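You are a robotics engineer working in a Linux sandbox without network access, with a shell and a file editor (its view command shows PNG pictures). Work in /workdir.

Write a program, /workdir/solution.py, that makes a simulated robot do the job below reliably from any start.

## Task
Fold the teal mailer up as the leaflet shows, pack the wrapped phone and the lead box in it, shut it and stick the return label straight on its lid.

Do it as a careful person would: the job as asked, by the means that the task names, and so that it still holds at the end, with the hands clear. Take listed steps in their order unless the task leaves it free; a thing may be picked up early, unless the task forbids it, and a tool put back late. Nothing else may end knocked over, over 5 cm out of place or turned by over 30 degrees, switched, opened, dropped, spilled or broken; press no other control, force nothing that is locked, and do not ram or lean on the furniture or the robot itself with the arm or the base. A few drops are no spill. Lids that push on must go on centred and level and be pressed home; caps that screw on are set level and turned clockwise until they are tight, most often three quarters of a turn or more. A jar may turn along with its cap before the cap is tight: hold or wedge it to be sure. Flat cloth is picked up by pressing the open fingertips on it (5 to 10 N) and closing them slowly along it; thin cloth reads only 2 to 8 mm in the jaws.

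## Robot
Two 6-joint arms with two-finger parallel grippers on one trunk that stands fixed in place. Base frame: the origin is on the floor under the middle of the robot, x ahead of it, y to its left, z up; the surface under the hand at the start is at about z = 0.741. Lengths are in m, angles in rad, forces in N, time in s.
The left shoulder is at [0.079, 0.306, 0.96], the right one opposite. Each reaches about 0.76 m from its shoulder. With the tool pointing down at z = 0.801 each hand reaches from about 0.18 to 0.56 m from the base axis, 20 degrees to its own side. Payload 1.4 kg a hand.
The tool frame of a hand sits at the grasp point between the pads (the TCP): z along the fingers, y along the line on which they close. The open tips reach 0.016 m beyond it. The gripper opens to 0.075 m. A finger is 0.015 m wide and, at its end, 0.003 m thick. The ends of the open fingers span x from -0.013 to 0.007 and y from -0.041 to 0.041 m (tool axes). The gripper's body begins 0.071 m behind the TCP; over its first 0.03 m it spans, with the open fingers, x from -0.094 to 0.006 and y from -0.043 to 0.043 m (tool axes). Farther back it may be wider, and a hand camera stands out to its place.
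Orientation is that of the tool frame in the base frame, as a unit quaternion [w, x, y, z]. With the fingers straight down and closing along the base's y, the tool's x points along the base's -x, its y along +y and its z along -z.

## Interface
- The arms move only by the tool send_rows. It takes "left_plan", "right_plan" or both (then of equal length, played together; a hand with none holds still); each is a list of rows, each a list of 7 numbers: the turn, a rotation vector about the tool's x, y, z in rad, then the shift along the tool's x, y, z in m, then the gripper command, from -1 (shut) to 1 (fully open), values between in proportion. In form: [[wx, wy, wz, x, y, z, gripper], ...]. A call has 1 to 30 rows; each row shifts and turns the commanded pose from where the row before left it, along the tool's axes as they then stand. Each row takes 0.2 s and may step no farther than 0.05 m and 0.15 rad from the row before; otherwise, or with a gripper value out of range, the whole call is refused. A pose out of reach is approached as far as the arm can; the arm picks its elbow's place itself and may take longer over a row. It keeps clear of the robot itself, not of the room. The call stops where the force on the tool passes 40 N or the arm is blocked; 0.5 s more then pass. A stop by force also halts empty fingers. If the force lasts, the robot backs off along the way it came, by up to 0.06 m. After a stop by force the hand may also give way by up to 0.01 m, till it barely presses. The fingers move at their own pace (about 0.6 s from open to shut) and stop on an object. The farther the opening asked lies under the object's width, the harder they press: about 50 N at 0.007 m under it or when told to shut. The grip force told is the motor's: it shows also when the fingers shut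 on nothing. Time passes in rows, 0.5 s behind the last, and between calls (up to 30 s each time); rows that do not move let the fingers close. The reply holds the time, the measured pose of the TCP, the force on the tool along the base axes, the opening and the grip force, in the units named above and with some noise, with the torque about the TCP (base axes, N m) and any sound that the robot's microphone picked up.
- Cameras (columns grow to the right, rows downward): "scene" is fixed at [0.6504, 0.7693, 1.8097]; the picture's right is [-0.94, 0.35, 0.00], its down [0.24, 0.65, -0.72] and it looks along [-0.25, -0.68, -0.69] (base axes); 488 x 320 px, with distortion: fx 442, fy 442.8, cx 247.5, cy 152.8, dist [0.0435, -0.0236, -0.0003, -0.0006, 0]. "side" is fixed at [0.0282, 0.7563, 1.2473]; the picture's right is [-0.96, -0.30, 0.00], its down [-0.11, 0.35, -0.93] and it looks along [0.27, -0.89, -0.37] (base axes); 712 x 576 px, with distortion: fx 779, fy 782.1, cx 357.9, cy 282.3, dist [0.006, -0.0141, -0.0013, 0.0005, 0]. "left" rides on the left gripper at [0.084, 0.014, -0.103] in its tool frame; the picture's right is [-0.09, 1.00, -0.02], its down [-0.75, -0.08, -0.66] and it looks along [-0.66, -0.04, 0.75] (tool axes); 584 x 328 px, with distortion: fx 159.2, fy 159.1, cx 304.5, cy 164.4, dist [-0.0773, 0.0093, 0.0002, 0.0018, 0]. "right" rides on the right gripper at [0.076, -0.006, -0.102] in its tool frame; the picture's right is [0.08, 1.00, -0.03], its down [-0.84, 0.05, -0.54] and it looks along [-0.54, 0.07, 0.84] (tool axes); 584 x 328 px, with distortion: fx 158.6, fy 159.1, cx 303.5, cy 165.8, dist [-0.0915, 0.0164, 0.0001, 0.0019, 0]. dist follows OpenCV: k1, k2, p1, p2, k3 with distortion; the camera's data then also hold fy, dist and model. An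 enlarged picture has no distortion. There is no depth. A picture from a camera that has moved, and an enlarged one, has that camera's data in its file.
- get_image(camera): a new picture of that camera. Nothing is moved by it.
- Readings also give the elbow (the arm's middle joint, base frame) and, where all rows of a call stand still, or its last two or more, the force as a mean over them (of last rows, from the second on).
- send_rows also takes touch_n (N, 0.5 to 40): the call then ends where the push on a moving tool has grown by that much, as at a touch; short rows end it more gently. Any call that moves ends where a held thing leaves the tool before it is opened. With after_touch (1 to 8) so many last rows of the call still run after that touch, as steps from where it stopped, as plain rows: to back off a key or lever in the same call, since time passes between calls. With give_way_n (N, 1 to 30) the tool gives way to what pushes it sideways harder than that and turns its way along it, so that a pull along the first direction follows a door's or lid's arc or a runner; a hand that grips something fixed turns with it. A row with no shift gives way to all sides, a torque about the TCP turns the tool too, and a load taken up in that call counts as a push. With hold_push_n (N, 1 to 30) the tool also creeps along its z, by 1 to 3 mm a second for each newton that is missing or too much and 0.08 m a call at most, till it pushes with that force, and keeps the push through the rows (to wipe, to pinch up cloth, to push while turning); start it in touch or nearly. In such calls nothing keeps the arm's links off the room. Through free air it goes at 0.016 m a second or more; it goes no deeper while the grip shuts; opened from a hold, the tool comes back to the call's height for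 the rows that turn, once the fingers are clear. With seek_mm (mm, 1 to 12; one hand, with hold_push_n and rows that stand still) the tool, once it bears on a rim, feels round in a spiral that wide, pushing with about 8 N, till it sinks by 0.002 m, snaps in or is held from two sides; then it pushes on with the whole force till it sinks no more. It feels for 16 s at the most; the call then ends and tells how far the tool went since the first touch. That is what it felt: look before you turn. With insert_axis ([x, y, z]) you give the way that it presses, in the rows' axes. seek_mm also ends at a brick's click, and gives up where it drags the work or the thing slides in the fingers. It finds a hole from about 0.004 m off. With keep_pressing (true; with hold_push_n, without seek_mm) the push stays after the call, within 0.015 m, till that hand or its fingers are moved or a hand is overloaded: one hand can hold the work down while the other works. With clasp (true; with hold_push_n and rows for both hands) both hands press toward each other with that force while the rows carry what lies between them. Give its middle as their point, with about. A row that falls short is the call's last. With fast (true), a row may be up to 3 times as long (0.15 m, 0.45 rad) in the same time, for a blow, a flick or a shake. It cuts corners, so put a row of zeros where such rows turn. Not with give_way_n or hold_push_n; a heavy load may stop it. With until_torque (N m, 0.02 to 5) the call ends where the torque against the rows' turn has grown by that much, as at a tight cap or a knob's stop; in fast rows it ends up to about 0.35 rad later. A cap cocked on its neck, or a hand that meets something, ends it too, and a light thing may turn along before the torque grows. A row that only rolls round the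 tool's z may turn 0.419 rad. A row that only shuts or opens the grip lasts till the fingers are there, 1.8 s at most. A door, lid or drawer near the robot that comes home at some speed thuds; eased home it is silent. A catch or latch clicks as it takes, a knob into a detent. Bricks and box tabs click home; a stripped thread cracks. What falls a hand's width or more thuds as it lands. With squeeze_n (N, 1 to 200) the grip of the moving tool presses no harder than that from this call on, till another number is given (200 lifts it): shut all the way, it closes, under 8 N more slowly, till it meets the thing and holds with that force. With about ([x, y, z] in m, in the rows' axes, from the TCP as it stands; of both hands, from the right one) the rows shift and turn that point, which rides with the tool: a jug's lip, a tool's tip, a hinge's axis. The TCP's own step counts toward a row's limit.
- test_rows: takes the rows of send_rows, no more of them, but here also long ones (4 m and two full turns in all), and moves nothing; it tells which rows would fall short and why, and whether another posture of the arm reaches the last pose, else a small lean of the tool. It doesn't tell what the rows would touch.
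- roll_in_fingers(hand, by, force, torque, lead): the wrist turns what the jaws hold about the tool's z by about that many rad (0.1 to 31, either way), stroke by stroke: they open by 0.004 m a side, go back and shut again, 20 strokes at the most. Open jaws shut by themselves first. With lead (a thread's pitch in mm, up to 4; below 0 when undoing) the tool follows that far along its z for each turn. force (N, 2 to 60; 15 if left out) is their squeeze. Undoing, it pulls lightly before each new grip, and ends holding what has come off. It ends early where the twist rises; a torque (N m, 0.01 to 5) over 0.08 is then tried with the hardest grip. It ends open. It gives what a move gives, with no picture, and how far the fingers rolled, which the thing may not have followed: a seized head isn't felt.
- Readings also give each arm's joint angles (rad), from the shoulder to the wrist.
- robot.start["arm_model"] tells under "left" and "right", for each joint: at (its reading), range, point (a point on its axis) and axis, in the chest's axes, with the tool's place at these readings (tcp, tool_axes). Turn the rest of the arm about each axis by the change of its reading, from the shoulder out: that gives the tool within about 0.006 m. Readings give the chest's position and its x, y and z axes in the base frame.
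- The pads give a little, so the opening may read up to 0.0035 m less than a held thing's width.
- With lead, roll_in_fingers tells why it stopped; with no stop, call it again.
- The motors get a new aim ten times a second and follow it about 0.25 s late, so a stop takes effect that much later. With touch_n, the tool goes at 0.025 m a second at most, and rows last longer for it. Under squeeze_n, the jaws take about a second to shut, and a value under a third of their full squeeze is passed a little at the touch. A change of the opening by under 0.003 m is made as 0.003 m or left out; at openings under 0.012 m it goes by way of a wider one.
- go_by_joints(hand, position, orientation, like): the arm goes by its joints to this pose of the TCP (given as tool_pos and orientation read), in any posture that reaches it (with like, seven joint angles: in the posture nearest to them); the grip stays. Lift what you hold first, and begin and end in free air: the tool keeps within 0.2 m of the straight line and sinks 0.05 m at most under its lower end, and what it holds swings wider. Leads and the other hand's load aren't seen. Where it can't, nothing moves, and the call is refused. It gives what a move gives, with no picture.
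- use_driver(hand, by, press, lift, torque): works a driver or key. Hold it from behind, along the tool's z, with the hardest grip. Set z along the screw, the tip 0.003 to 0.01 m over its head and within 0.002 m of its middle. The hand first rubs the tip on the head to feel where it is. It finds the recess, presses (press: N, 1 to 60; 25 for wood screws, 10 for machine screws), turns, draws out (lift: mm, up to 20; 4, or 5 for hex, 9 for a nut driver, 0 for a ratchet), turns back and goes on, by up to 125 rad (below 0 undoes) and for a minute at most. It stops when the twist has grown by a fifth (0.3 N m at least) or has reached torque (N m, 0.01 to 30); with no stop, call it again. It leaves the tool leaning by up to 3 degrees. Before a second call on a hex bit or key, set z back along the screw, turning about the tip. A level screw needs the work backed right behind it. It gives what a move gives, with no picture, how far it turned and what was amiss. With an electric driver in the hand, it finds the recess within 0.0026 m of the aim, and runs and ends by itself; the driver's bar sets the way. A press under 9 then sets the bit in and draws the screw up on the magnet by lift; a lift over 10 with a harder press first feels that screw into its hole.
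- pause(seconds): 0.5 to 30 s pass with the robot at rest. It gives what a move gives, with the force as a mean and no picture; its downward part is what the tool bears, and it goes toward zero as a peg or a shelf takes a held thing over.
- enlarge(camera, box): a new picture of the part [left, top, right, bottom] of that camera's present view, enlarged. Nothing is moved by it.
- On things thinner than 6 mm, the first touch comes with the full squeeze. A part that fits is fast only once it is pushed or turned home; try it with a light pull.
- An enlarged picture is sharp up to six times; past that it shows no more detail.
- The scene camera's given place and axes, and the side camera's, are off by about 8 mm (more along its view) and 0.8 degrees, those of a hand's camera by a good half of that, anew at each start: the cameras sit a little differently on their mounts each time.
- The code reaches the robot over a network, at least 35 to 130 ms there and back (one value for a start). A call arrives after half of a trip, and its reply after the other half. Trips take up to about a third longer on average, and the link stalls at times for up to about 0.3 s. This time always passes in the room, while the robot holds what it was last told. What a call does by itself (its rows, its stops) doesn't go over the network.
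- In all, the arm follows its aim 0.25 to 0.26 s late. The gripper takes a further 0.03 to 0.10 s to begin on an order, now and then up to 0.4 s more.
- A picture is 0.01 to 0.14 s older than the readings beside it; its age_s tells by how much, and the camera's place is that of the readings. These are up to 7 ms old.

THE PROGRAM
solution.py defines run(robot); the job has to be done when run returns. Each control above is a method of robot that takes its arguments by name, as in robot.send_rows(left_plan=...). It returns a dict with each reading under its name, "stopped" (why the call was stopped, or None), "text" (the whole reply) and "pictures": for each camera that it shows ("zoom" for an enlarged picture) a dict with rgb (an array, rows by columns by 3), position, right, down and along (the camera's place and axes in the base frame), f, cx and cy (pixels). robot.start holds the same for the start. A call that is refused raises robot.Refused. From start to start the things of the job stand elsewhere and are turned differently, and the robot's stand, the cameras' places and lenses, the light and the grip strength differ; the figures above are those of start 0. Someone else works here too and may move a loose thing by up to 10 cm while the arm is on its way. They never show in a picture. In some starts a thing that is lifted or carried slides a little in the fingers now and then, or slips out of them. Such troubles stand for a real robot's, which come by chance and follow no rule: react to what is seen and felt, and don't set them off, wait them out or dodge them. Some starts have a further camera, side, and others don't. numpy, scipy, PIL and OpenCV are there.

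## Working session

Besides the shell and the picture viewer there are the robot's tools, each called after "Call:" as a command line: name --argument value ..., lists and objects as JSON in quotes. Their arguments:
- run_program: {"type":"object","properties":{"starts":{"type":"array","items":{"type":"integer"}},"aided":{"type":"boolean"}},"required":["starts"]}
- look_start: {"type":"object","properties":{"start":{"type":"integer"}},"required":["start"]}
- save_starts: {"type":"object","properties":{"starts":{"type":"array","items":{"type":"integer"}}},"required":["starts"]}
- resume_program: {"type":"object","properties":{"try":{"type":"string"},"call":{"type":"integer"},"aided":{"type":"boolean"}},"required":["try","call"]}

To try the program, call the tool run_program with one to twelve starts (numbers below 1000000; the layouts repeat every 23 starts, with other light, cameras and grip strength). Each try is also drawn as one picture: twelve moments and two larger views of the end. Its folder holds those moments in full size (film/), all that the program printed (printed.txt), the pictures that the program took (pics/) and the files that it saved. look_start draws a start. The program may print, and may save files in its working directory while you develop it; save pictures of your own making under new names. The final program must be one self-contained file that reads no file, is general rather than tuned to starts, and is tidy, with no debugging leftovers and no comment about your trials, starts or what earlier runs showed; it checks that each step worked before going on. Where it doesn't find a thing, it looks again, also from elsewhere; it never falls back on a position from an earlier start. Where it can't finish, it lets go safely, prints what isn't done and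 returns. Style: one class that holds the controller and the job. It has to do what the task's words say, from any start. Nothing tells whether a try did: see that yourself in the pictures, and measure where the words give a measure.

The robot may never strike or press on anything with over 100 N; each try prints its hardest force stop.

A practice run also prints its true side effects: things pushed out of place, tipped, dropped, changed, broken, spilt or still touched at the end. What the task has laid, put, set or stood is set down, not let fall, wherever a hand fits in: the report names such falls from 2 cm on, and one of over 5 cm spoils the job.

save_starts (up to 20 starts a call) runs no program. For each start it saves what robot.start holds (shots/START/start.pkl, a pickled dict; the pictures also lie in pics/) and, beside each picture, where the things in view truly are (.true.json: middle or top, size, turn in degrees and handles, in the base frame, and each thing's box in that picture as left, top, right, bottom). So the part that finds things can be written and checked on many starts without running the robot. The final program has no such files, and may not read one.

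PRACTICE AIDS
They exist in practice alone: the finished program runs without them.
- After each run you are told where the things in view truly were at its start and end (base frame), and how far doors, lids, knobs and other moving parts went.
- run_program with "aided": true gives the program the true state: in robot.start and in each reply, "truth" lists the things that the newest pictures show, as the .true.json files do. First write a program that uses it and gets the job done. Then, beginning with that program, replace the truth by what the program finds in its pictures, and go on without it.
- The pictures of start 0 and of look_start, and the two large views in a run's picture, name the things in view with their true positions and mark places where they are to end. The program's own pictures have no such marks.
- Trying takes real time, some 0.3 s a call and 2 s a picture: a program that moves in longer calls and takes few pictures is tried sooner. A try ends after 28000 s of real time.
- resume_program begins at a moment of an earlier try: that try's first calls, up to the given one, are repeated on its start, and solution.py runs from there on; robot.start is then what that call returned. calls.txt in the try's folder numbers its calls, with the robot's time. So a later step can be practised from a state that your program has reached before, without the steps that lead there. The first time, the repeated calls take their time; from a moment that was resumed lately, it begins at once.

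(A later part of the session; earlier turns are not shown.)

```bash
cd /workdir/src; cat c_see.py
```

```text
    # ------------------------------------------------------------ sight

    @staticmethod
    def camera_pose(picture):
        return pose(1e3 * np.array(picture["position"]), squared([picture[k] for k in ("right", "down", "along")]))

    def eye(self, hand):
        arm = self.arms[hand]
        return self.tip(hand) @ arm.mount @ twist(arm.errors[4])

    def view(self, hand, points=None):
        """An undistorted picture from a hand's camera, enlarged to hold the given points."""
        f, centre, size = self.arms[hand].lens
        middle, half = size / 2, size / 2
        if points is not None:
            seen = apply(inv(self.eye(hand)), points)
            pixels = np.clip(f * seen[:, :2] / np.maximum(seen[:, 2:], 10) + centre, 0, size)
            half = size * np.clip(((np.ptp(pixels, axis=0) / 2 + 12) / size).max(), 0.1, 0.5)
            middle = np.clip((pixels.min(0) + pixels.max(0)) / 2, half, size - half)
        box = np.round(np.r_[middle - half, middle + half]).astype(int).tolist()
        picture = self.robot.enlarge(camera=hand, box=box)["pictures"]["zoom"]
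        rgb = cv2.GaussianBlur(picture["rgb"].astype(np.float32), (0, 0), 0.7)
        return View(self.eye(hand), picture["f"], np.array([picture["cx"], picture["cy"]]), rgb,
                    rgb @ np.float32([-1.25, 0.5, 0.5]))

    @staticmethod
    def project(view, points):
        seen = apply(inv(view.pose), points)
        return view.f * seen[..., :2] / np.maximum(seen[..., 2:], 1) + view.centre

    @staticmethod
    def sample(image, pixels, outside=np.nan):
        """An image's values at an array of pixels."""
        grid = np.float32(pixels).reshape(-1, pixels.shape[-2], 2)
        values = cv2.remap(image, grid, None, cv2.INTER_LINEAR, borderValue=(outside,) * 3)
        return values.reshape(pixels.shape[:-1] + image.shape[2:])

    @staticmethod
    def teal_mask(view):
        return view.teal > 5 + 0.2 * view.rgb[..., 1:].mean(2)

    def outline(self, names=NAMES, box=None, folds=None):
        """Points along the edges of some of the mailer's panels."""
        chosen = np.isin(EDGES.panel, [NAMES.index(name) for name in names])
        frames = ((self.box if box is None else box) @ panel_frames(self.folds if folds is None else folds))
        frames = frames[EDGES.panel[chosen]]
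        return np.einsum("nij,nj->ni", frames[:, :3, :3], EDGES.place[chosen]) + frames[:, :3, 3]

    def visible_edges(self, view, box, folds):
        """The edge points that a view should show: places, pixels, outward normals there, panels."""
        frames = box @ panel_frames(folds)
        back = inv(frames)
        eyes = (back @ view.pose[:, 3])[:, :3]
        face = np.sign(eyes[EDGES.panel, 2])
        bent = np.array([folds[name] for name in NAMES])[EDGES.hinge] > 35
        broad = abs(eyes[EDGES.panel, 2]) > 0.15 * norm(eyes[EDGES.panel] - EDGES.place, axis=1)
        keep = broad & ((EDGES.hinge == 0) | bent & (face < 0))
        panel = EDGES.panel[keep]
        axes = frames[panel, :3, :3]
        place, tangent, outward = (np.einsum("nij,nj->ni", axes, vectors[keep])
                                   for vectors in (EDGES.place, EDGES.tangent, EDGES.outward))
        place += frames[panel, :3, 3] + CARD * face[keep, None] * axes[:, :, 2]
        local = place @ back[:, :3, :3].transpose(0, 2, 1) + back[:, None, :3, 3]
        share = eyes[:, None, 2] / (eyes[:, None, 2] - local[..., 2] + 1e-9)
        pierced = panel_at(eyes[:, None] + share[..., None] * (local - eyes[:, None]))
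        hidden = ((share > 0) & (share < 0.997) & (pierced == np.arange(len(NAMES))[:, None])).any(0)
        pixel = self.project(view, place)
        normal = (self.project(view, place + tangent) - pixel)[:, ::-1] * (1, -1)
        normal *= np.sign(((self.project(view, place + outward) - pixel) * normal).sum(1))[:, None]
        normal /= norm(normal, axis=1)[:, None] + 1e-9
        keep = ~hidden & (pixel > 3).all(1) & (pixel < np.array(view.teal.shape[::-1]) - 4).all(1)
        return place[keep], pixel[keep], normal[keep], panel[keep]

    def edge_strength(self, view, pixel, normal, reach):
        """How much the picture looks like a teal panel's edge at offsets along the normals."""
        offsets = np.arange(-reach - 2, reach + 2.01, 0.5)
        line = pixel[:, None] + offsets[:, None] * normal[:, None]
        aside = normal[:, None, ::-1] * (1.5, -1.5)
        teal = sum(self.sample(view.teal, line + k * aside) for k in (-1, 0, 1)) / 3
        inside = teal[:, :-8]
        drop = (teal[:, 2:-6] + teal[:, 3:-5] - teal[:, 5:-3] - teal[:, 6:-2]) / 2
        strength = np.nan_to_num(np.maximum(drop, -0.5 * drop))
        return offsets[4:-4], strength, np.nan_to_num(inside)

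    def fit(self, views, box, folds, hinges=(), slack=(15, 15, 1, 0.002, 0.002, 0.1), reaches=(16, 10, 6, 4, 3)):
        """Pull the mailer's pose and some of its folds onto the edges in the views."""
        spread = np.r_[slack, [10] * len(hinges)]
        total, folds = np.zeros(len(spread)), dict(folds)
        result = SimpleNamespace(box=box, folds=folds, count=0, share=0, information=None)
        for reach in reaches:
            matches = [self.match_edges(view, box, folds, hinges, reach) for view in views]
            slope, miss, found = (np.concatenate(part) for part in zip(*matches))
            if found.sum() < 15:
                return result
            step = np.zeros(len(spread))
            for width in (1, 0.5, 0.25, 0.2):
                weight = found / (1 + ((miss - slope @ step) / (width * reach)) ** 2) ** 2
                information = slope.T @ (slope * weight[:, None])
                step = np.linalg.solve(information + np.diag(spread ** -2.0),
                                       slope.T @ (weight * miss) - total / spread ** 2)
            total += step
            box = box @ twist(step)
            for name, change in zip(hinges, step[6:]):
                folds[name] += change
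        close = found & (abs(miss - slope @ step) < 1.5)
        return SimpleNamespace(box=box, folds=folds, count=close.sum(), share=close.mean(), information=information)

    def match_edges(self, view, box, folds, hinges, reach):
        """For each visible edge point: its pixel's rates of change, the offset of its edge, whether one was found."""
        place, pixel, normal, panel = self.visible_edges(view, box, folds)
        if not len(place):
            return np.zeros((0, 6 + len(hinges))), np.zeros(0), np.zeros(0, bool)
        offsets, strength, inside = self.edge_strength(view, pixel, normal, reach)
        peak = (strength[:, 1:-1] >= strength[:, :-2]) & (strength[:, 1:-1] > strength[:, 2:])
        contrast = (strength / (abs(inside) + 15) * (inside > 6))[:, 1:-1] * peak
        best = (np.minimum(contrast, 0.3) * (1 - 0.5 * abs(offsets[1:-1]) / reach)).argmax(1)
        rows = np.arange(len(best))
        before, top, after = (strength[rows, best + k] for k in range(3))
        miss = offsets[best + 1] + np.clip(0.25 * (before - after) / np.minimum(before - 2 * top + after, -1e-6), -1, 1)
        motions = [np.broadcast_to(axis, place.shape) for axis in box[:3, :3].T]
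        motions += [np.cross(axis, place - box[:3, 3]) for axis in box[:3, :3].T]
        frames = box @ panel_frames(folds)
        for name in hinges:
            index, (_, hinge, outward, _) = NAMES.index(name), PANELS[name]
            axis = np.radians(frames[index, :3, :3] @ (outward[1], -outward[0], 0))
            motions.append(np.cross(axis, place - apply(frames[index], (*hinge, 0))) * CARRIES[index, panel, None])
        moved = self.project(view, place + 1e-4 * np.array(motions))
        return 1e4 * ((moved - pixel) * normal).sum(2).T, miss, contrast[rows, best] > 0.07

    def search(self, views, box, reach, turn):
        """The place near a pose where the mailer, folded as it is, best covers the teal in the views."""
        grid = np.array(list(product(np.arange(-205, 210, 15), np.arange(-110, 280, 15), [0])), float)
        grid = grid[panel_at(grid) < 255]
        frames = panel_frames(self.folds)[panel_at(grid)]
        skin = np.einsum("nij,nj->ni", frames[:, :3, :3], grid) + frames[:, :3, 3]
        masks = [np.float32(np.where(self.teal_mask(view), 1, 0.5 * (view.rgb.max(2) < 60))) for view in views]
        for _ in range(3):
            shifts = np.array(list(product(*[np.linspace(-reach, reach, 13)] * 2, [0])))
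            options = []
            for angle in np.linspace(-turn, turn, 11):
                turned = box @ pose(axes=rz(angle))
                points = apply(turned, skin) + shifts[:, None]
                cover = sum(self.sample(mask, self.project(view, points), 0.5).mean(1)
                            for view, mask in zip(views, masks))
                options.append((cover.max(), pose(shifts[cover.argmax()]) @ turned))
            box = max(options, key=lambda option: option[0])[1]
            reach, turn = reach / 4, turn / 3.5
        return box

    def scan(self, views, name, low, high):
        """The fold of one hinge, within a range, that the views support best."""
        angles, scores = np.arange(low, high + 1, 2.0), []
        for angle in angles:
            score = 0
            for view in views:
                _, pixel, normal, panel = self.visible_edges(view, self.box, {**self.folds, name: angle})
                mine = CARRIES[NAMES.index(name), panel]
                if mine.any():
                    _, strength, inside = self.edge_strength(view, pixel[mine], normal[mine], 3)
                    score += (np.minimum((strength / (abs(inside) + 15) * (inside > 6)).max(1), 0.2) - 0.07).sum()
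            scores.append(score)
        return angles[np.convolve(scores, [1, 2, 1], "same").argmax()]

    def look(self, *names, hands=HANDS):
        """Find the mailer and its folds anew; the named hinges are searched over their whole range."""
        points = np.vstack([self.outline(folds={**self.folds, **dict.fromkeys(names, angle)}) for angle in (0, 90)])
        return self.interpret([self.view(hand, points) for hand in hands], names)

    def interpret(self, views, names):
        loose = [name for name in NAMES if self.folds[name] or name in names]
        found = self.fit(views, self.box, self.folds, loose)
        self.box, self.folds = self.level(found.box), found.folds
        for name in names:
            self.folds[name] = self.scan(views, name, self.folds[name] - 50, self.folds[name] + 40)
        found = self.fit(views, self.box, self.folds, loose, reaches=(8, 5, 3))
        self.box, self.folds = self.level(found.box), found.folds
        return found

    def level(self, box):
        return pose((*box[:2, 3], self.box[2, 3]), rz(heading(box)))

    # ------------------------------------------------------------ calibration

    def sight_blank(self, hand, guess):
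        """The flat blank's pose as one hand's camera sees it, with what is needed to calibrate by it."""
        view = self.view(hand, apply(guess, 1.25 * EDGES.place))
        slack = (50, 50, 50, 0.1, 0.1, 0.2)
        found = self.fit([view], guess, self.folds, slack=slack, reaches=(30, 20, 12, 8, 5, 3, 3))
        if found.share < 0.6:
            again = self.fit([view], self.search([view], guess, 130, 40), self.folds, slack=slack,
                             reaches=(30, 20, 12, 8, 5, 3, 3))
            found = max(found, again, key=lambda result: result.count)
        if found.count < 100 or found.share < 0.45:
            return None
        joints = self.read_joints(hand)
        noise = 0.3 * inv(found.information) + np.diag([0.3] * 3 + [0.001] * 3) ** 2
        return SimpleNamespace(box=found.box, seen=inv(view.pose) @ found.box, joints=joints,
                               terms=self.error_terms(hand, joints, self.arms[hand].sense),
                               weight=np.linalg.cholesky(inv(noise)).T)

    def fit_errors(self, hand, sights):
        """The arm's errors and the blank's pose that explain the sights best, and each sight's misfit."""
        arm = self.arms[hand]

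        def unpack(x):
            return x[:30].reshape(5, 6) * ERROR_SIZE, self.box @ twist(x[30:] * (50, 50, 50, 0.003, 0.003, 0.2))

        def misfits(x):
            errors, box = unpack(x)
            mount = arm.mount @ twist(errors[4])
            eyes = [self.chain(hand, s.joints + (errors[:4] * s.terms).sum(0))[0] @ mount for s in sights]
            return np.array([s.weight @ untwist(inv(eye @ s.seen) @ box) for eye, s in zip(eyes, sights)])

        x = np.zeros(36)
        for loss in ("linear", "soft_l1"):
            x = least_squares(lambda x: np.r_[misfits(x).ravel(), x], x, loss=loss, f_scale=3, max_nfev=6).x
        return (*unpack(x), np.sqrt((misfits(x) ** 2).mean(1)))

    def calibrate(self):
        """Find the blank, and each arm's errors from views of it in many postures."""
        self.move_both({hand: [self.rest_pose(hand)] for hand in HANDS}, 200)
        self.box = self.search([self.view(hand) for hand in HANDS], self.box, 240, 70)
        postures = [(130, 60, 150, 20, 0, 0), (190, 20, 75, 10, 0, 30), (60, 40, 110, -5, 5, 0),
                    (0, 70, 130, 10, 30, -15), (70, 110, 150, 35, 25, 10), (60, 50, 100, 55, 10, 0),
                    (150, 70, 80, 50, -15, 20), (60, 70, 140, 35, -20, 70), (120, 60, 90, 10, 0, 95),
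                    (40, 40, 150, 10, 30, 80), (110, 20, 90, 25, 45, 60), (170, 60, 170, 25, 10, 40)]
        blanks = {}
        for hand in HANDS:
            sign, sights = SIDE[hand], []
            anchor = np.array([np.clip(self.box[0, 3], 320, 420), np.clip(self.box[1, 3], -80, 30), self.box[2, 3]])
            for k, (u, v, w, out, back, roll) in enumerate(postures):
                axes = rz(-90) @ ry(sign * out) @ rx(back) @ rz(sign * roll) @ DOWN
                goal = pose(anchor + (v, -sign * u, w), axes)
                self.move(hand, Aim(goal, 0), goal, speed=200)
                sight = self.sight_blank(hand, sights[-1].box if sights else self.box)
                sights += [sight] if sight else []
            self.park(hand)
            self.arms[hand].errors, blanks[hand], misfit = self.fit_errors(hand, sights)
            self.note("cal", hand, len(sights), misfit.round(1), untwist(blanks[hand]).round(3))
        middle = blend(blanks["left"], blanks["right"], 0.5)
        self.box = pose(middle[:3, 3], rz(heading(middle)))
        for hand, arm in self.arms.items():
            arm.base = self.box @ inv(blanks[hand])
            arm.goal = self.tip(hand, arm.joints)
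```

```bash
cd /workdir/src; cat e_fold.py; cat x_exp.py; cat dev.py
```

```text
    # ------------------------------------------------------------ folding

    def ready(self, *hands):
        """Bring hands to where they overlook the mailer."""
        for hand in hands:
            self.fly(hand, self.at(hand, 165, -20, 115, 15, np.clip((self.box[0, 3] - 300) / 4, 0, 20), 40), 90)

    def drag(self, goal):
        """Slide the blank to a pose with a hand on each outer wall."""
        for _ in range(3):
            if norm((goal - self.box)[:2, 3]) < 10 and abs(wrap(heading(goal) - heading(self.box))) < 3.5:
                return
            shift, spots = goal @ inv(self.box), {}
            for hand in HANDS:
                options = [self.at(hand, 122, -10, 1, 10, back, roll).pose for roll in (90, 60) for back in (0, 10, 20, 30)]
                spots[hand] = min(options, key=lambda spot: round(
                    sum(self.shortfall(hand, raised(frame, 50)) for frame in (spot, shift @ spot))))
                self.fly(hand, Aim(raised(spots[hand], 20), 0), 90)
            self.move_both({hand: [spots[hand], Aim(spots[hand], 0, (0, 0, -3))] for hand in HANDS}, 40)
            ends = {hand: shift @ self.tip(hand) for hand in HANDS}
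            aims = {hand: shift @ spots[hand] for hand in HANDS}
            for _ in range(3):
                self.move_both({hand: [Aim(aims[hand], 0, (0, 0, -3))] for hand in HANDS}, 40)
                aims = {hand: pose((ends[hand] - self.tip(hand))[:3, 3].clip(-15, 15) * (0.8, 0.8, 0)) @ aims[hand]
                        for hand in HANDS}
            self.move_both({hand: [shift @ spots[hand], raised(shift @ spots[hand], 90)] for hand in HANDS})
            self.box = goal
            self.look()

    def hold(self, hand, u, v, out, back, roll, force, height=80):
        """Press the card onto the table with shut fingers, leaning back farther if the reach asks for it."""
        while back < 45 and self.box[0, 3] + v > 420 and self.shortfall(hand, self.at(hand, u, v, 40, out, back, roll).pose) > 1:
            back += 4
        spot = self.at(hand, u, v, 2, out, back, roll).pose
        self.fly(hand, Aim(raised(spot, 20), 0), height)
        self.move(hand, spot, Aim(spot, 0, (0, 0, -force)), speed=40)

    def let_go(self, hand):
        spot = self.arms[hand].goal
        self.move(hand, spot, raised(spot, 20), speed=60)

    def bite(self, hand, name, along, tilt, angle=34, push=6):
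        """Turn a flat flap up by its edge, which sticks to a pad that was seated on the table; the angle reached."""
        outward = self.box[:3, :2] @ PANELS[name].outward
        hinge, radius = abs(PANELS[name].hinge[0]), np.ptp(PANELS[name].outline, axis=0)[0]

        def pad(turn, beyond, above=0, force=0, press=0):
            reach, height = hinge + radius * cos(turn) + beyond, radius * sin(turn) + 6 * sin(tilt) + above
            return self.at(hand, reach, along, height, 8 - 0.4 * turn, tilt, 0, 20, 1, (-force, 0, -press))

        while tilt < 35 and self.shortfall(hand, pad(angle, -15).pose) > 0.5:
            tilt += 3
        self.fly(hand, pad(0, 6, 10), 70)
        self.settle(hand)
        self.move(hand, pad(0, 6, -1.5), pad(0, -3, -1.5), *[pad(0, -3, -1.5, force, 1) for force in (2, 4, 6)], speed=18)
        for force in (8, 10, 12):
            self.where(hand, 'touch', 1)
            if outward @ (self.tip(hand) - pad(0, 0).pose)[:3, 3] > 0:
                self.move(hand, pad(0, -3, -1.5, force, 1))
            else:
                break
        self.move(hand, pad(0, -3, -1.5, 5, 4), pad(0, -3, -1.5, 5, 18), pad(0, -3, -1.5, push, 18))
        self.move(hand, pad(0, -3, 0, push))
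        seat, turn, reached = self.tip(hand)[2, 3], 0, 0
        log=[]
        while turn < angle + 10 and reached < angle - 3:
            turn += np.clip((angle - reached) / 3, 2, 8)
            self.move(hand, pad(turn, -3, 0, push), speed=15)
            rise = np.degrees(np.arcsin(np.clip((self.tip(hand)[2, 3] - seat) / (radius - 4), 0, 1)))
            log.append('%.0f:%.0f %.0f'%(turn,rise,norm((self.tip(hand) - pad(rise, -3).pose)[:2, 3])))
            if norm((self.tip(hand) - pad(rise, -3).pose)[:2, 3]) > 12:
                break
            reached = rise
        self.shot(half=30, p=self.tip(hand)[:3, 3], save=False);self.note(tilt,*log,self.ang(name))
        self.move(hand, pad(turn, -3, 0, push / 2), pad(turn, 0), pad(turn / 2, 14, 8), speed=40)
        return reached

    def lift_flap(self, hand, name, along, tilt, holder):
        """Give a flat flap enough of a fold for a finger to get under it."""
        for _ in range(3):
            self.hold(OTHER[hand], *holder, 16)
            reached = self.bite(hand, name, along, tilt)
            self.let_go(OTHER[hand])
            self.ready(*HANDS)
            self.folds[name] = 0.4 * reached
            self.look()
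            if reached > 25:
                return
        raise Unfinished(f"the {name} could not be lifted")

    def overlap(self, touch, name, angle):
        """How far shut fingers would sink into a panel's outer face, were it folded by an angle, and that way."""
        index = NAMES.index(name)
        frame = self.box @ panel_frames({**self.folds, name: angle})[index]
        points = apply(inv(frame), self.bulk(Aim(touch, 0))[:2 * len(FINGER)])
        return CARD + points[panel_at(points) == index, 2].max(initial=-99), frame[:3, 2]

    def against(self, hand, name, angle, spot, lean):
        """An aim that lays the shut fingers on a panel's outer face, were it folded by an angle."""
        frame = self.box @ panel_frames({**self.folds, name: angle})[NAMES.index(name)]
        touch = pose(apply(frame, (SIDE[hand] * spot[0], spot[1], 0)), self.at(hand, 0, 0, 0, *lean).pose[:3, :3])
        depth, inward = self.overlap(touch, name, angle)
        touch = pose(-depth * inward) @ touch
        return Aim(raised(touch, max(0, self.box[2, 3] + 6 - touch[2, 3])), 0)

    def crease(self, hand, name, finger, start, turn):
        """Fold a panel well over and hold it there, so that it springs back only to about square."""
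        self.move(hand, *[finger(angle) for angle in np.linspace(start, turn, 8)], speed=50)
        aim = turn
        for _ in range(4):
            angles = np.arange(turn + 5, turn - 40, -1)
            felt = next((angle for angle in angles if self.overlap(self.tip(hand), name, angle)[0] > 0), turn - 40)
            self.shot(save=False);self.note(name, 'aim', aim, 'felt', felt, 'true', self.ang(name))
            if felt > turn - 2 or aim > turn + 28:
                break
            aim += min(1.3 * (turn - felt), 14)
            self.move(hand, finger(aim), speed=50)
        self.wait(3)
        self.shot(save=False);self.where(hand, 'over %.0f' % turn)

    def sweep(self, hand, path):
        """Slide the shut fingers under a lifted flap and on along a path."""
        u, v, w, *lean = path[0]
        self.fly(hand, self.at(hand, u + 2, v, w + 7, *lean), 30)
        self.settle(hand)
        self.move(hand, *[self.at(hand, *point) for point in path], speed=40)

    def raise_back_wall(self):
        hand = "left"
        self.lift_flap(hand, "left lid wing", 174, 0, (60, 175, 20, 15, 0))
        self.hold("right", -20, -42, 25, 10, 90, 12)
        self.sweep(hand, [(143, 172, 4.5, 58, 20), (120, 172, 4.5, 60, 20), (70, 168, 9, 62, 20), (66, 163, 18, 66, 18),
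                          (64, 148, 42, 68, 12), (62, 119, 60, 66, 4), (62, 86, 63, 60, -2), (62, 63, 58, 55, -5),
                          (62, 34, 45, 55, -5), (62, 63, 52, 55, -5), (66, 100, 30, 60, 5), (165, 100, 50, 55, 12)])
        self.let_go("right")
        self.ready(*HANDS)
        self.folds["back wall"] = 55
        self.look("back wall")
        self.shot()

    def crease_back_wall(self):
        hand = "left"

        def finger(angle):
            return self.against(hand, "back wall", angle, (68, 101), (60, -5, 0))

        start = self.folds["back wall"] - 12
        self.hold("right", -25, -15, 5, 55, 90, 10, 50)
        self.move(hand, self.at(hand, 175, 60, 80, 40), self.at(hand, 165, 100, 45, 58, 8), finger(start))
        self.crease(hand, "back wall", finger, start, 144)
        self.move(hand, *[finger(angle) for angle in range(140, 50, -20)], self.at(hand, 165, 90, 70, 55), speed=60)
        self.let_go("right")
        self.ready(*HANDS)
        self.folds["back wall"] = 83
        self.look("back wall")

    def turned(self, aim, point, axes):
        """An aim turned about a point of the mailer's frame."""
        return aim._replace(pose=self.box @ pose(point, axes) @ pose(np.negative(point)) @ inv(self.box) @ aim.pose)

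    def raise_front_wall(self):
        """Tip the mailer by the lid's right wing, so that the left fingers get under the front wall."""
        hand, tilt = "left", self.folds["back wall"] - 87

        def wing(u, w, gap, forward=tilt):
            return self.turned(self.at("right", u, 56, w, 45, 0, 90, gap), (0, 56, 0), rx(forward))

        def edge(angle, gap=0, radius=32):
            return self.turned(self.at(hand, 62, -56, radius, 10, 0, 90, gap), (0, -56, 0), rx(90 - angle))

        def finger(angle):
            return self.against(hand, "front wall", angle, (68, -np.interp(angle, (45, 90), (106, 100))), (42, 20, 90))

        upright = wing(114, 126, 0, 6)
        self.move("right", wing(160, 150, 60), wing(114, 126, 60), wing(114, 126, 13))
        self.squeeze("right", 15)
        self.move("right", upright, self.turned(upright, (138, 0, 0), ry(12)), speed=40)
        self.fly(hand, self.at(hand, 62, -140, 22, 5, 30, 90, 60, -1), 90)
        self.move(hand, self.at(hand, 62, -92, 22, 5, 43, 90, 60, -1), speed=50)
        self.move_both({"right": [upright], hand: [self.at(hand, 62, -88, 23, 5, 43, 90, 30, -1)]}, speed=40)
        self.move(hand, self.at(hand, 62, -88, 21, 5, 43, 90, 13, -1), speed=20)
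        self.squeeze(hand, 25)
        self.move_both({"right": [wing(114, 126, 0)], hand: [edge(47)]}, speed=50)
        self.release("right", 60)
        self.move("right", wing(165, 150, 60), speed=70)
        self.move(hand, *[edge(angle) for angle in (65, 85, 105)], speed=50)
        self.move(hand, *[edge(angle) for angle in (85, 65)], speed=50)
        self.release(hand, 30)
        self.move(hand, edge(65, 30, 80), self.at(hand, 90, -120, 90, 30, 20, 90))
        self.ready(*HANDS)
        self.folds["front wall"] = 50
        self.look("front wall")
        self.hold("right", 0, 22, 42, 10, 90, 12, 100)
        start = self.folds["front wall"] - 12
        self.move(hand, self.at(hand, 90, -125, 90, 42, 20, 90), self.at(hand, 68, -125, 35, 42, 20, 90), finger(start))
        self.crease(hand, "front wall", finger, start, 154)
        self.move(hand, *[finger(angle) for angle in range(140, 50, -20)], speed=60)
        self.let_go("right")
        self.ready(*HANDS)
        self.folds["front wall"] = 85
        self.look("front wall", "left front ear", "right front ear")
        self.shot()

    def fold_ear(self, hand, end, turn=148):
        """Sweep an ear inward, low down and with the very fingertips, so that its wall stays up."""
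        name, sign = f"{hand} {end} ear", 1 if end == "back" else -1
        # Along the ear's turn: its angle, the finger's place on the flat blank, and its lean out and back.
        course = np.transpose({"back": [(-15, 129, 82, 50, 26), (50, 129, 70, 50, 26), (90, 129, 68, 48, 28), (140, 129, 67, 30, 38)],
                               "front": [(-15, 131, 72, 48, 24), (50, 130, 68, 52, 20), (90, 129, 68, 53, 16), (140, 129, 67, 52, 15)]}[end])

        def finger(angle):
            u, v, out, back = (np.interp(angle, course[0], values) for values in course[1:])
            return self.against(hand, name, angle, (u, sign * v), (out, back, 0))

        def beside(aim, outward, upward):
            return Aim(pose(self.box[:3, :3] @ (outward * SIDE[hand], 0, upward)) @ aim.pose, 0)

        start = self.folds[name] - 15
        self.move(hand, beside(finger(start), 35, 40), finger(start))
        self.crease(hand, name, finger, start, turn)
        self.move(hand, *[finger(angle) for angle in np.linspace(turn, 60, 5)[1:]], speed=60)
        self.move(hand, beside(finger(60), 45, 40))
        self.folds[name] = 0.57 * turn

    def fold_ears(self, hand):
        self.hold(OTHER[hand], 125, -5, 38, 10, 90, 8)
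        self.look()
        for end in ("back", "front"):
            self.fold_ear(hand, end)
        self.let_go(OTHER[hand])
        self.ready(*HANDS)
        self.look(f"{hand} back ear", f"{hand} front ear")

    def straddle(self, hand, outer, bend):
        """The inner finger on a side's inner wall, and the outer finger behind its outer wall, at these folds."""
        out = np.interp(outer + bend, (90, 135, 180, 265), (48, 40, 28, 0))
        u = 91 + 58 * cos(outer) + 40 * cos(outer + bend) - 6 * sin(bend / 2) ** 2
        w = 58 * sin(outer) + 40 * sin(outer + bend) + 3 * sin(bend)
        upto = min(outer, 90)
        gap = min((95 + 58 * cos(upto) - u) / cos(out), ((95 - u) * sin(upto) + w * cos(upto)) / sin(upto + out))
        return self.at(hand, u, -8, w, out, min(40, 12 + (outer + bend) / 7), 0, np.clip(gap, 14 * (bend > 20), OPEN), -1)

    def fold_side(self, hand):
        """Roll a side over its ears and home, while the other hand holds the mailer by the far back ear."""
        other = OTHER[hand]
        parts = [f"{hand} {part}" for part in ("outer wall", "wall top", "inner wall", "front ear", "back ear")]

        def clamp(tip=0, gap=0, press=0, wall=self.folds["back wall"]):
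            aim = self.at(other, 88.5 + gap / 10, 27, 26, 0, 45, 0, gap, push=(0, 0, -press))
            aim = self.turned(aim, (0, 56, 0), rx(wall - 90))
            return self.turned(aim, (SIDE[other] * 91, 0, 0), ry(SIDE[other] * tip))

        self.fly(other, clamp(gap=50), 85)
        self.settle(other)
        self.move(other, clamp(gap=13), speed=60)
        self.squeeze(other, 25)
        self.wait(0.5);self.peek('clamp');self.where(other, 'clamp')
        self.move(other, clamp(wall=90), clamp(17, wall=90), speed=40)
        self.peek('tipped')
        self.fly(hand, self.at(hand, 222, -8, 30, 35, 15, 0), 110)
        self.move(hand, self.at(hand, 186, -8, 18, 45, 15, 0), speed=50)
        self.move(other, clamp(wall=90), clamp(-4), speed=40)
        self.peek('under')
        self.move(hand, *[self.straddle(hand, outer, 14) for outer in (25, 40, 55, 70, 80)], speed=35)
        self.peek('up')
        self.move(other, clamp(-2, press=1, wall=89), speed=30)
        self.peek('wall');self.where(other, 'wall')
        self.move(hand, *[self.straddle(hand, 92, bend) for bend in (15, 35, 55, 75, 90)], speed=35)
        self.wait(0.5);self.peek('bent');self.checkpoint('bent')
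        for bend in (92, 112, 135, 155, 172):
            self.move(hand, self.straddle(hand, 90, bend), speed=35)
            self.peek('',parts[3],parts[4]);self.robot.fresh=set();self.where(hand, str(bend), -1)
        self.squeeze(hand, 30)
        self.wait(1);self.peek('pinch');self.where(hand, 'pinch', 1)
        self.release(hand, 50)
        self.fly(hand, self.at(hand, 100, -40, 100, 10, 30, 0, 60), 90)
        self.peek('off')
        self.move(other, self.arms[other].goal)
        self.release(other, 30)
        self.fly(other, self.at(other, 100, -40, 100, 10, 30, 0, 30), 90)
        self.ready(*HANDS)
        self.folds.update(dict.fromkeys(parts + ["front wall", "back wall"], 88))
        self.peek('end')
        self.look()

    def c1(self):
        self.report()
        self.x0=self.box[0,3]
        self.work=pose((np.clip(350,self.x0-55,max(self.x0+10,285)),20,self.box[2,3]),rz(-90))
        self.clear_away()

    def d1(self):
        self.drag(self.work)

    def d2(self):
        self.work[0,3]=max(425,getattr(self,'x0',0)-10)
        self.work[1,3]=70
        self.drag(self.work)

    def el(self): self.fold_ears('left')
    def er(self): self.fold_ears('right')
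    def sl(self): self.fold_side('left')
    def sr(self): self.fold_side('right')
    def fix(self): self.release('left', 0)



    def t1(self):
        hand='left';other='right'
        self.fly(hand, self.at(hand, 100, -40, 100, 10, 30, 0, 40), 90)
        self.move(other, self.arms[other].goal)
        self.release(other, 30)
        self.fly(other, self.at(other, 100, -40, 100, 10, 30, 0, 30), 90)
        self.ready(*HANDS);self.wait(10)
        self.adopt()
        self.checkpoint('free')
        P=apply(self.box, lattice((-90,-56,0),(-80,56,60),200))
        self.fly(other, self.at(other, 20, -10, 75, 25, 10, 90, 40), 90)
        self.snap(other,P)
        self.fly(hand, self.at(hand,88,-4,66,15,10,90,0),100)
        self.settle(hand)
        for f in (5,10,18,26):
            self.move(hand, self.at(hand,88,-4,59,15,10,90,0,0,(0,0,-f)), speed=20);self.see(hand,'push%d'%f)
        print(self.reply['text'])
        self.let_go(hand);self.wait(2)
        self.see(hand,'open');self.snap(other,P)


# ================================================================ development harness
import pickle, base64, zlib, time, sys, traceback
np.set_printoptions(suppress=True, linewidth=220, precision=1)
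OUT = open('out.txt', 'w')
def vec(a, d=0): return '(' + ','.join('%.*f' % (d, x) for x in a) + ')'
def short(n): return ''.join(w[0] for w in n.split()) if 'wing' not in n else n[0]+'W'
STRICT = True
class Spy:
    def __init__(s, robot): s.r = robot; s.n = 0; s.truth = {}; s.fresh = set(); s.take(robot.start); s.t = robot.start['time_s']
    def take(s, r, moved=True):
        if moved: s.fresh = set()
        for t in r.get('truth', []):
            n = t['name'].replace('teal mailer ', ''); s.truth[n] = t; s.fresh.add(n)
    def __getattr__(s, k):
        f = getattr(s.r, k)
        if k in ('start', 'Refused'): return f
        def g(**kw):
            r = f(**kw); s.n += 1; s.take(r, k not in ('enlarge', 'get_image', 'test_rows')); s.t = r.get('time_s', s.t)
            if k in ('send_rows', 'go_by_joints', 'pause'):
                extra = [l for l in r['text'].split('\n') if not l.startswith(('left_', 'right_', 'chest', 'time_s')) and ('joints allow' not in l or 'reach' in l or 'lean' in l) and not l.startswith('stops so far')]
                extra += [l[-90:] for l in r['text'].split('\n') if l not in extra and re.search('click|thud|sound|heard|crack', l)]
                if extra: print('  !! call', s.n, 't%.0f' % s.t, [a for a in kw if 'plan' in a], 'STOP' if r['stopped'] else '', ' '.join(extra).replace('out of reach, approached as far as the arm can','short').replace('; the commanded pose is now the measured one','')[:330], file=OUT, flush=True)
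                if r['stopped'] and STRICT and 'left the tool' not in r['text']: raise RuntimeError('force stop')
            return r
        return g
class Dev(Packer):
    saved = []
    def note(s, *a): print('[%d t%.0f c%.0f]' % (s.robot.n, s.robot.t, time.process_time()), *a, file=OUT, flush=True)
    def true_box(s):
        m = s.robot.truth['teal mailer']; return pose(1e3*np.array(m['centre']), rz(m['yaw']))
    def report(s, tag=''):
        R = s.robot
        f = ' '.join('%s=%.0f%s' % (short(n), s.folds[n], '(%.0f)' % R.truth[n]['now'] if n in R.fresh else '') for n in NAMES[1:] if abs(s.folds[n]) > 2 or n in R.fresh and abs(R.truth[n]['now']) > 2)
        e = ''
        if 'teal mailer' in R.fresh:
            if not hasattr(s, 'G'): s.G = s.box[:3, 3] - s.true_box()[:3, 3]; s.note('gauge', s.G)
            e = 'err %s %.1f tilt %s' % ((s.box[:2, 3] - s.G[:2] - s.true_box()[:2, 3]).round(), heading(s.box) - heading(s.true_box()), R.truth['teal mailer']['tilt'])
        s.note(tag, s.box[:2, 3].round(), '%.1f' % heading(s.box), e, f)
    def interpret(s, views, ranges):
        before = dict(box=s.box, folds=dict(s.folds), ranges=ranges, n=s.robot.n, views=[(v.pose, v.f, v.centre, cv2.imencode('.png', v.rgb.round().astype(np.uint8))[1]) for v in views], truth={n: s.robot.truth[n] for n in s.robot.fresh})
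        r = Packer.interpret(s, views, ranges)
        pickle.dump(dict(before, after=(s.box, s.folds)), open('look%04d.pkl' % s.robot.n, 'wb'))
        s.report('look %d %.2f' % (r.count, r.share))
        if STRICT and (r.share < .3 or any(abs(s.folds[n] - s.ang(n)) > 45 for n in NAMES[1:])): raise RuntimeError('lost')
        return r
    def view(s, hand, points=None):
        v = Packer.view(s, hand, points)
        if KEEP: pickle.dump(dict(view=(v.pose, v.f, v.centre, cv2.imencode('.png', v.rgb.round().astype(np.uint8))[1]), box=s.box, folds=s.folds, truth=s.robot.truth), open('view%04d.pkl' % s.robot.n, 'wb'))
        return v
    def move_both(s, paths, speed=100):
        r = Packer.move_both(s, paths, speed)
        for h in paths:
            a = s.arms[h]
            print(SIDE[h], norm(a.push), *a.joints.round(4), *s.read_joints(h), *a.sense.round(2), *s.error_terms(h, a.joints, a.sense)[1].round(2), file=open('lag.txt', 'a'))
        return r
    def where(s, hand, tag='', finger=0):
        m = [SIDE[hand], 1, 1]; B = inv(s.box)
        s.note(tag, hand[0], vec(apply(B @ s.tip(hand), (0, -SIDE[hand]*finger*500*s.reply[hand+'_finger_gap'], 0))*m, 1), 'miss', vec(B[:3, :3] @ (s.tip(hand) - s.arms[hand].goal)[:3, 3]*m), 'rot %.0f' % np.degrees(norm(untwist(inv(s.tip(hand)) @ s.arms[hand].goal)[3:])), 'F', vec(B[:3, :3] @ s.reply[hand+'_ft_force']*m), 'gap %.1f' % (1e3*s.reply[hand+'_finger_gap']),
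               ' '.join('%s=%.0f' % (short(n), s.robot.truth[n]['now']) for n in NAMES[1:] if n in s.robot.fresh and abs(s.robot.truth[n]['now']) > 2))
    def pad(s, hand, finger=1): return apply(inv(s.box) @ s.tip(hand), (0, -SIDE[hand]*finger*500*s.reply[hand+'_finger_gap'], 0))*[SIDE[hand], 1, 1]
    def ang(s, n): return s.robot.truth[n]['now'] if n in s.robot.fresh else np.nan
    def things(s):
        s.note('things', *['%s %s %.0f err %s %.0f%s' % (t.name[:4], vec(p[:2, 3]), heading(p), vec(p[:2, 3] - s.G[:2] - 1e3*np.array(s.robot.truth[t.name]['centre'][:2])), wrap(heading(p) - s.robot.truth[t.name]['yaw'], 90), '' if t.name in s.robot.fresh else '?') for t, p in s.places.items() if t.name in s.robot.truth])
    def shot(s, cam='side', half=170, p=None, save=True):
        S = s.cams.get(cam)
        if S is None: return
        q = apply(inv(s.camera_pose(S)), apply(s.box, (0, 20, 60)) if p is None else p); u = S['f']*q[:2]/q[2] + (S['cx'], S['cy']); k = half*S['f']/q[2]; H, W = S['shape']
        r = s.robot.enlarge(camera=cam, box=[int(max(0, u[0]-k*W/H)), int(max(0, u[1]-k)), int(min(W, u[0]+k*W/H)), int(min(H, u[1]+k))])
        if save: cv2.imwrite('s%04d.png' % s.robot.n, r['pictures']['zoom']['rgb'][..., ::-1])
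    def peek(s, tag='', *names):
        s.shot(); s.shot('scene', save=False); R = s.robot
        for h in HANDS:
            if not {'front wall','back wall'} <= R.fresh: R.get_image(camera=h)
        B = inv(s.box); m = R.truth['teal mailer']
        loc = lambda n: vec(apply(B, 1e3*np.array(R.truth[n]['centre']) + s.G)) if n in R.fresh else '?'
        s.note(tag, loc('teal mailer'), 'yaw %.0f tilt %s' % (m['yaw'] - heading(s.box), m['tilt']), *[short(n) + loc(n) for n in names], *['%s=%.0f' % (short(n), R.truth[n]['now']) for n in NAMES[1:] if n in R.fresh and abs(R.truth[n]['now']) > 2])
    def snap(s, hand, points=None):
        v = s.view(hand, points); cv2.imwrite('s%04d.png' % s.robot.n, np.uint8(v.rgb[::-1, ::-1, ::-1]))
    def see(s, hand, tag='', finger=0):
        s.peek(); s.robot.fresh = set(); s.where(hand, tag, finger)
    def adopt(s):
        s.peek('adopt'); m = s.true_box(); s.box = pose(np.r_[m[:2, 3] + s.G[:2], s.box[2, 3]], m[:3, :3])
        for n in NAMES[1:]: s.folds[n] = s.robot.truth[n]['now'] if n in s.robot.fresh else s.folds[n]
    def checkpoint(s, name):
        d = {k: v for k, v in s.__dict__.items() if k not in ('robot', 'reply')}; d['places'] = {t.name: p for t, p in s.places.items()}
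        pickle.dump(dict(d=d, n=s.robot.n, key=s.reply['left_joint angles']+s.reply['right_joint angles']), open('ck_%s.pkl' % name, 'wb')); s.note('== checkpoint', name, 'call', s.robot.n)
def run(robot):
    spy = Spy(robot); stages = STAGES
    if RESUME:
        key = np.array(robot.start['left_joint angles']+robot.start['right_joint angles'])
        ck = min(pickle.loads(zlib.decompress(base64.b64decode(RESUME))), key=lambda c: abs(key-c['key']).max())
        job = Dev.__new__(Dev); job.__dict__.update(ck['d']); job.robot = spy; job.reply = robot.start; spy.n = ck['n']
        for a in job.arms.values(): a.astray = getattr(a, 'astray', False)
        job.places = {t: ck['d']['places'][t.name] for t in (PHONE, LEAD_BOX, LABEL) if t.name in ck['d'].get('places', {})}
    else:
        job = Dev(spy); job.cams = {k: dict({a: b for a, b in v.items() if a != 'rgb'}, shape=v['rgb'].shape[:2]) for k, v in robot.start['pictures'].items()}
    try:
        for name in stages:
            getattr(job, name)(); job.wait(0.5); job.checkpoint(name)
    except Exception:
        job.note('FAILED', repr(sys.exc_info()[1]), [(f.name, f.lineno) for f in traceback.extract_tb(sys.exc_info()[2])][1:])

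        job.wait(0.5)
        for n in NAMES[1:]: job.folds[n] = spy.truth[n]['now'] if n in spy.truth else job.folds[n]
        job.checkpoint('fail')
```

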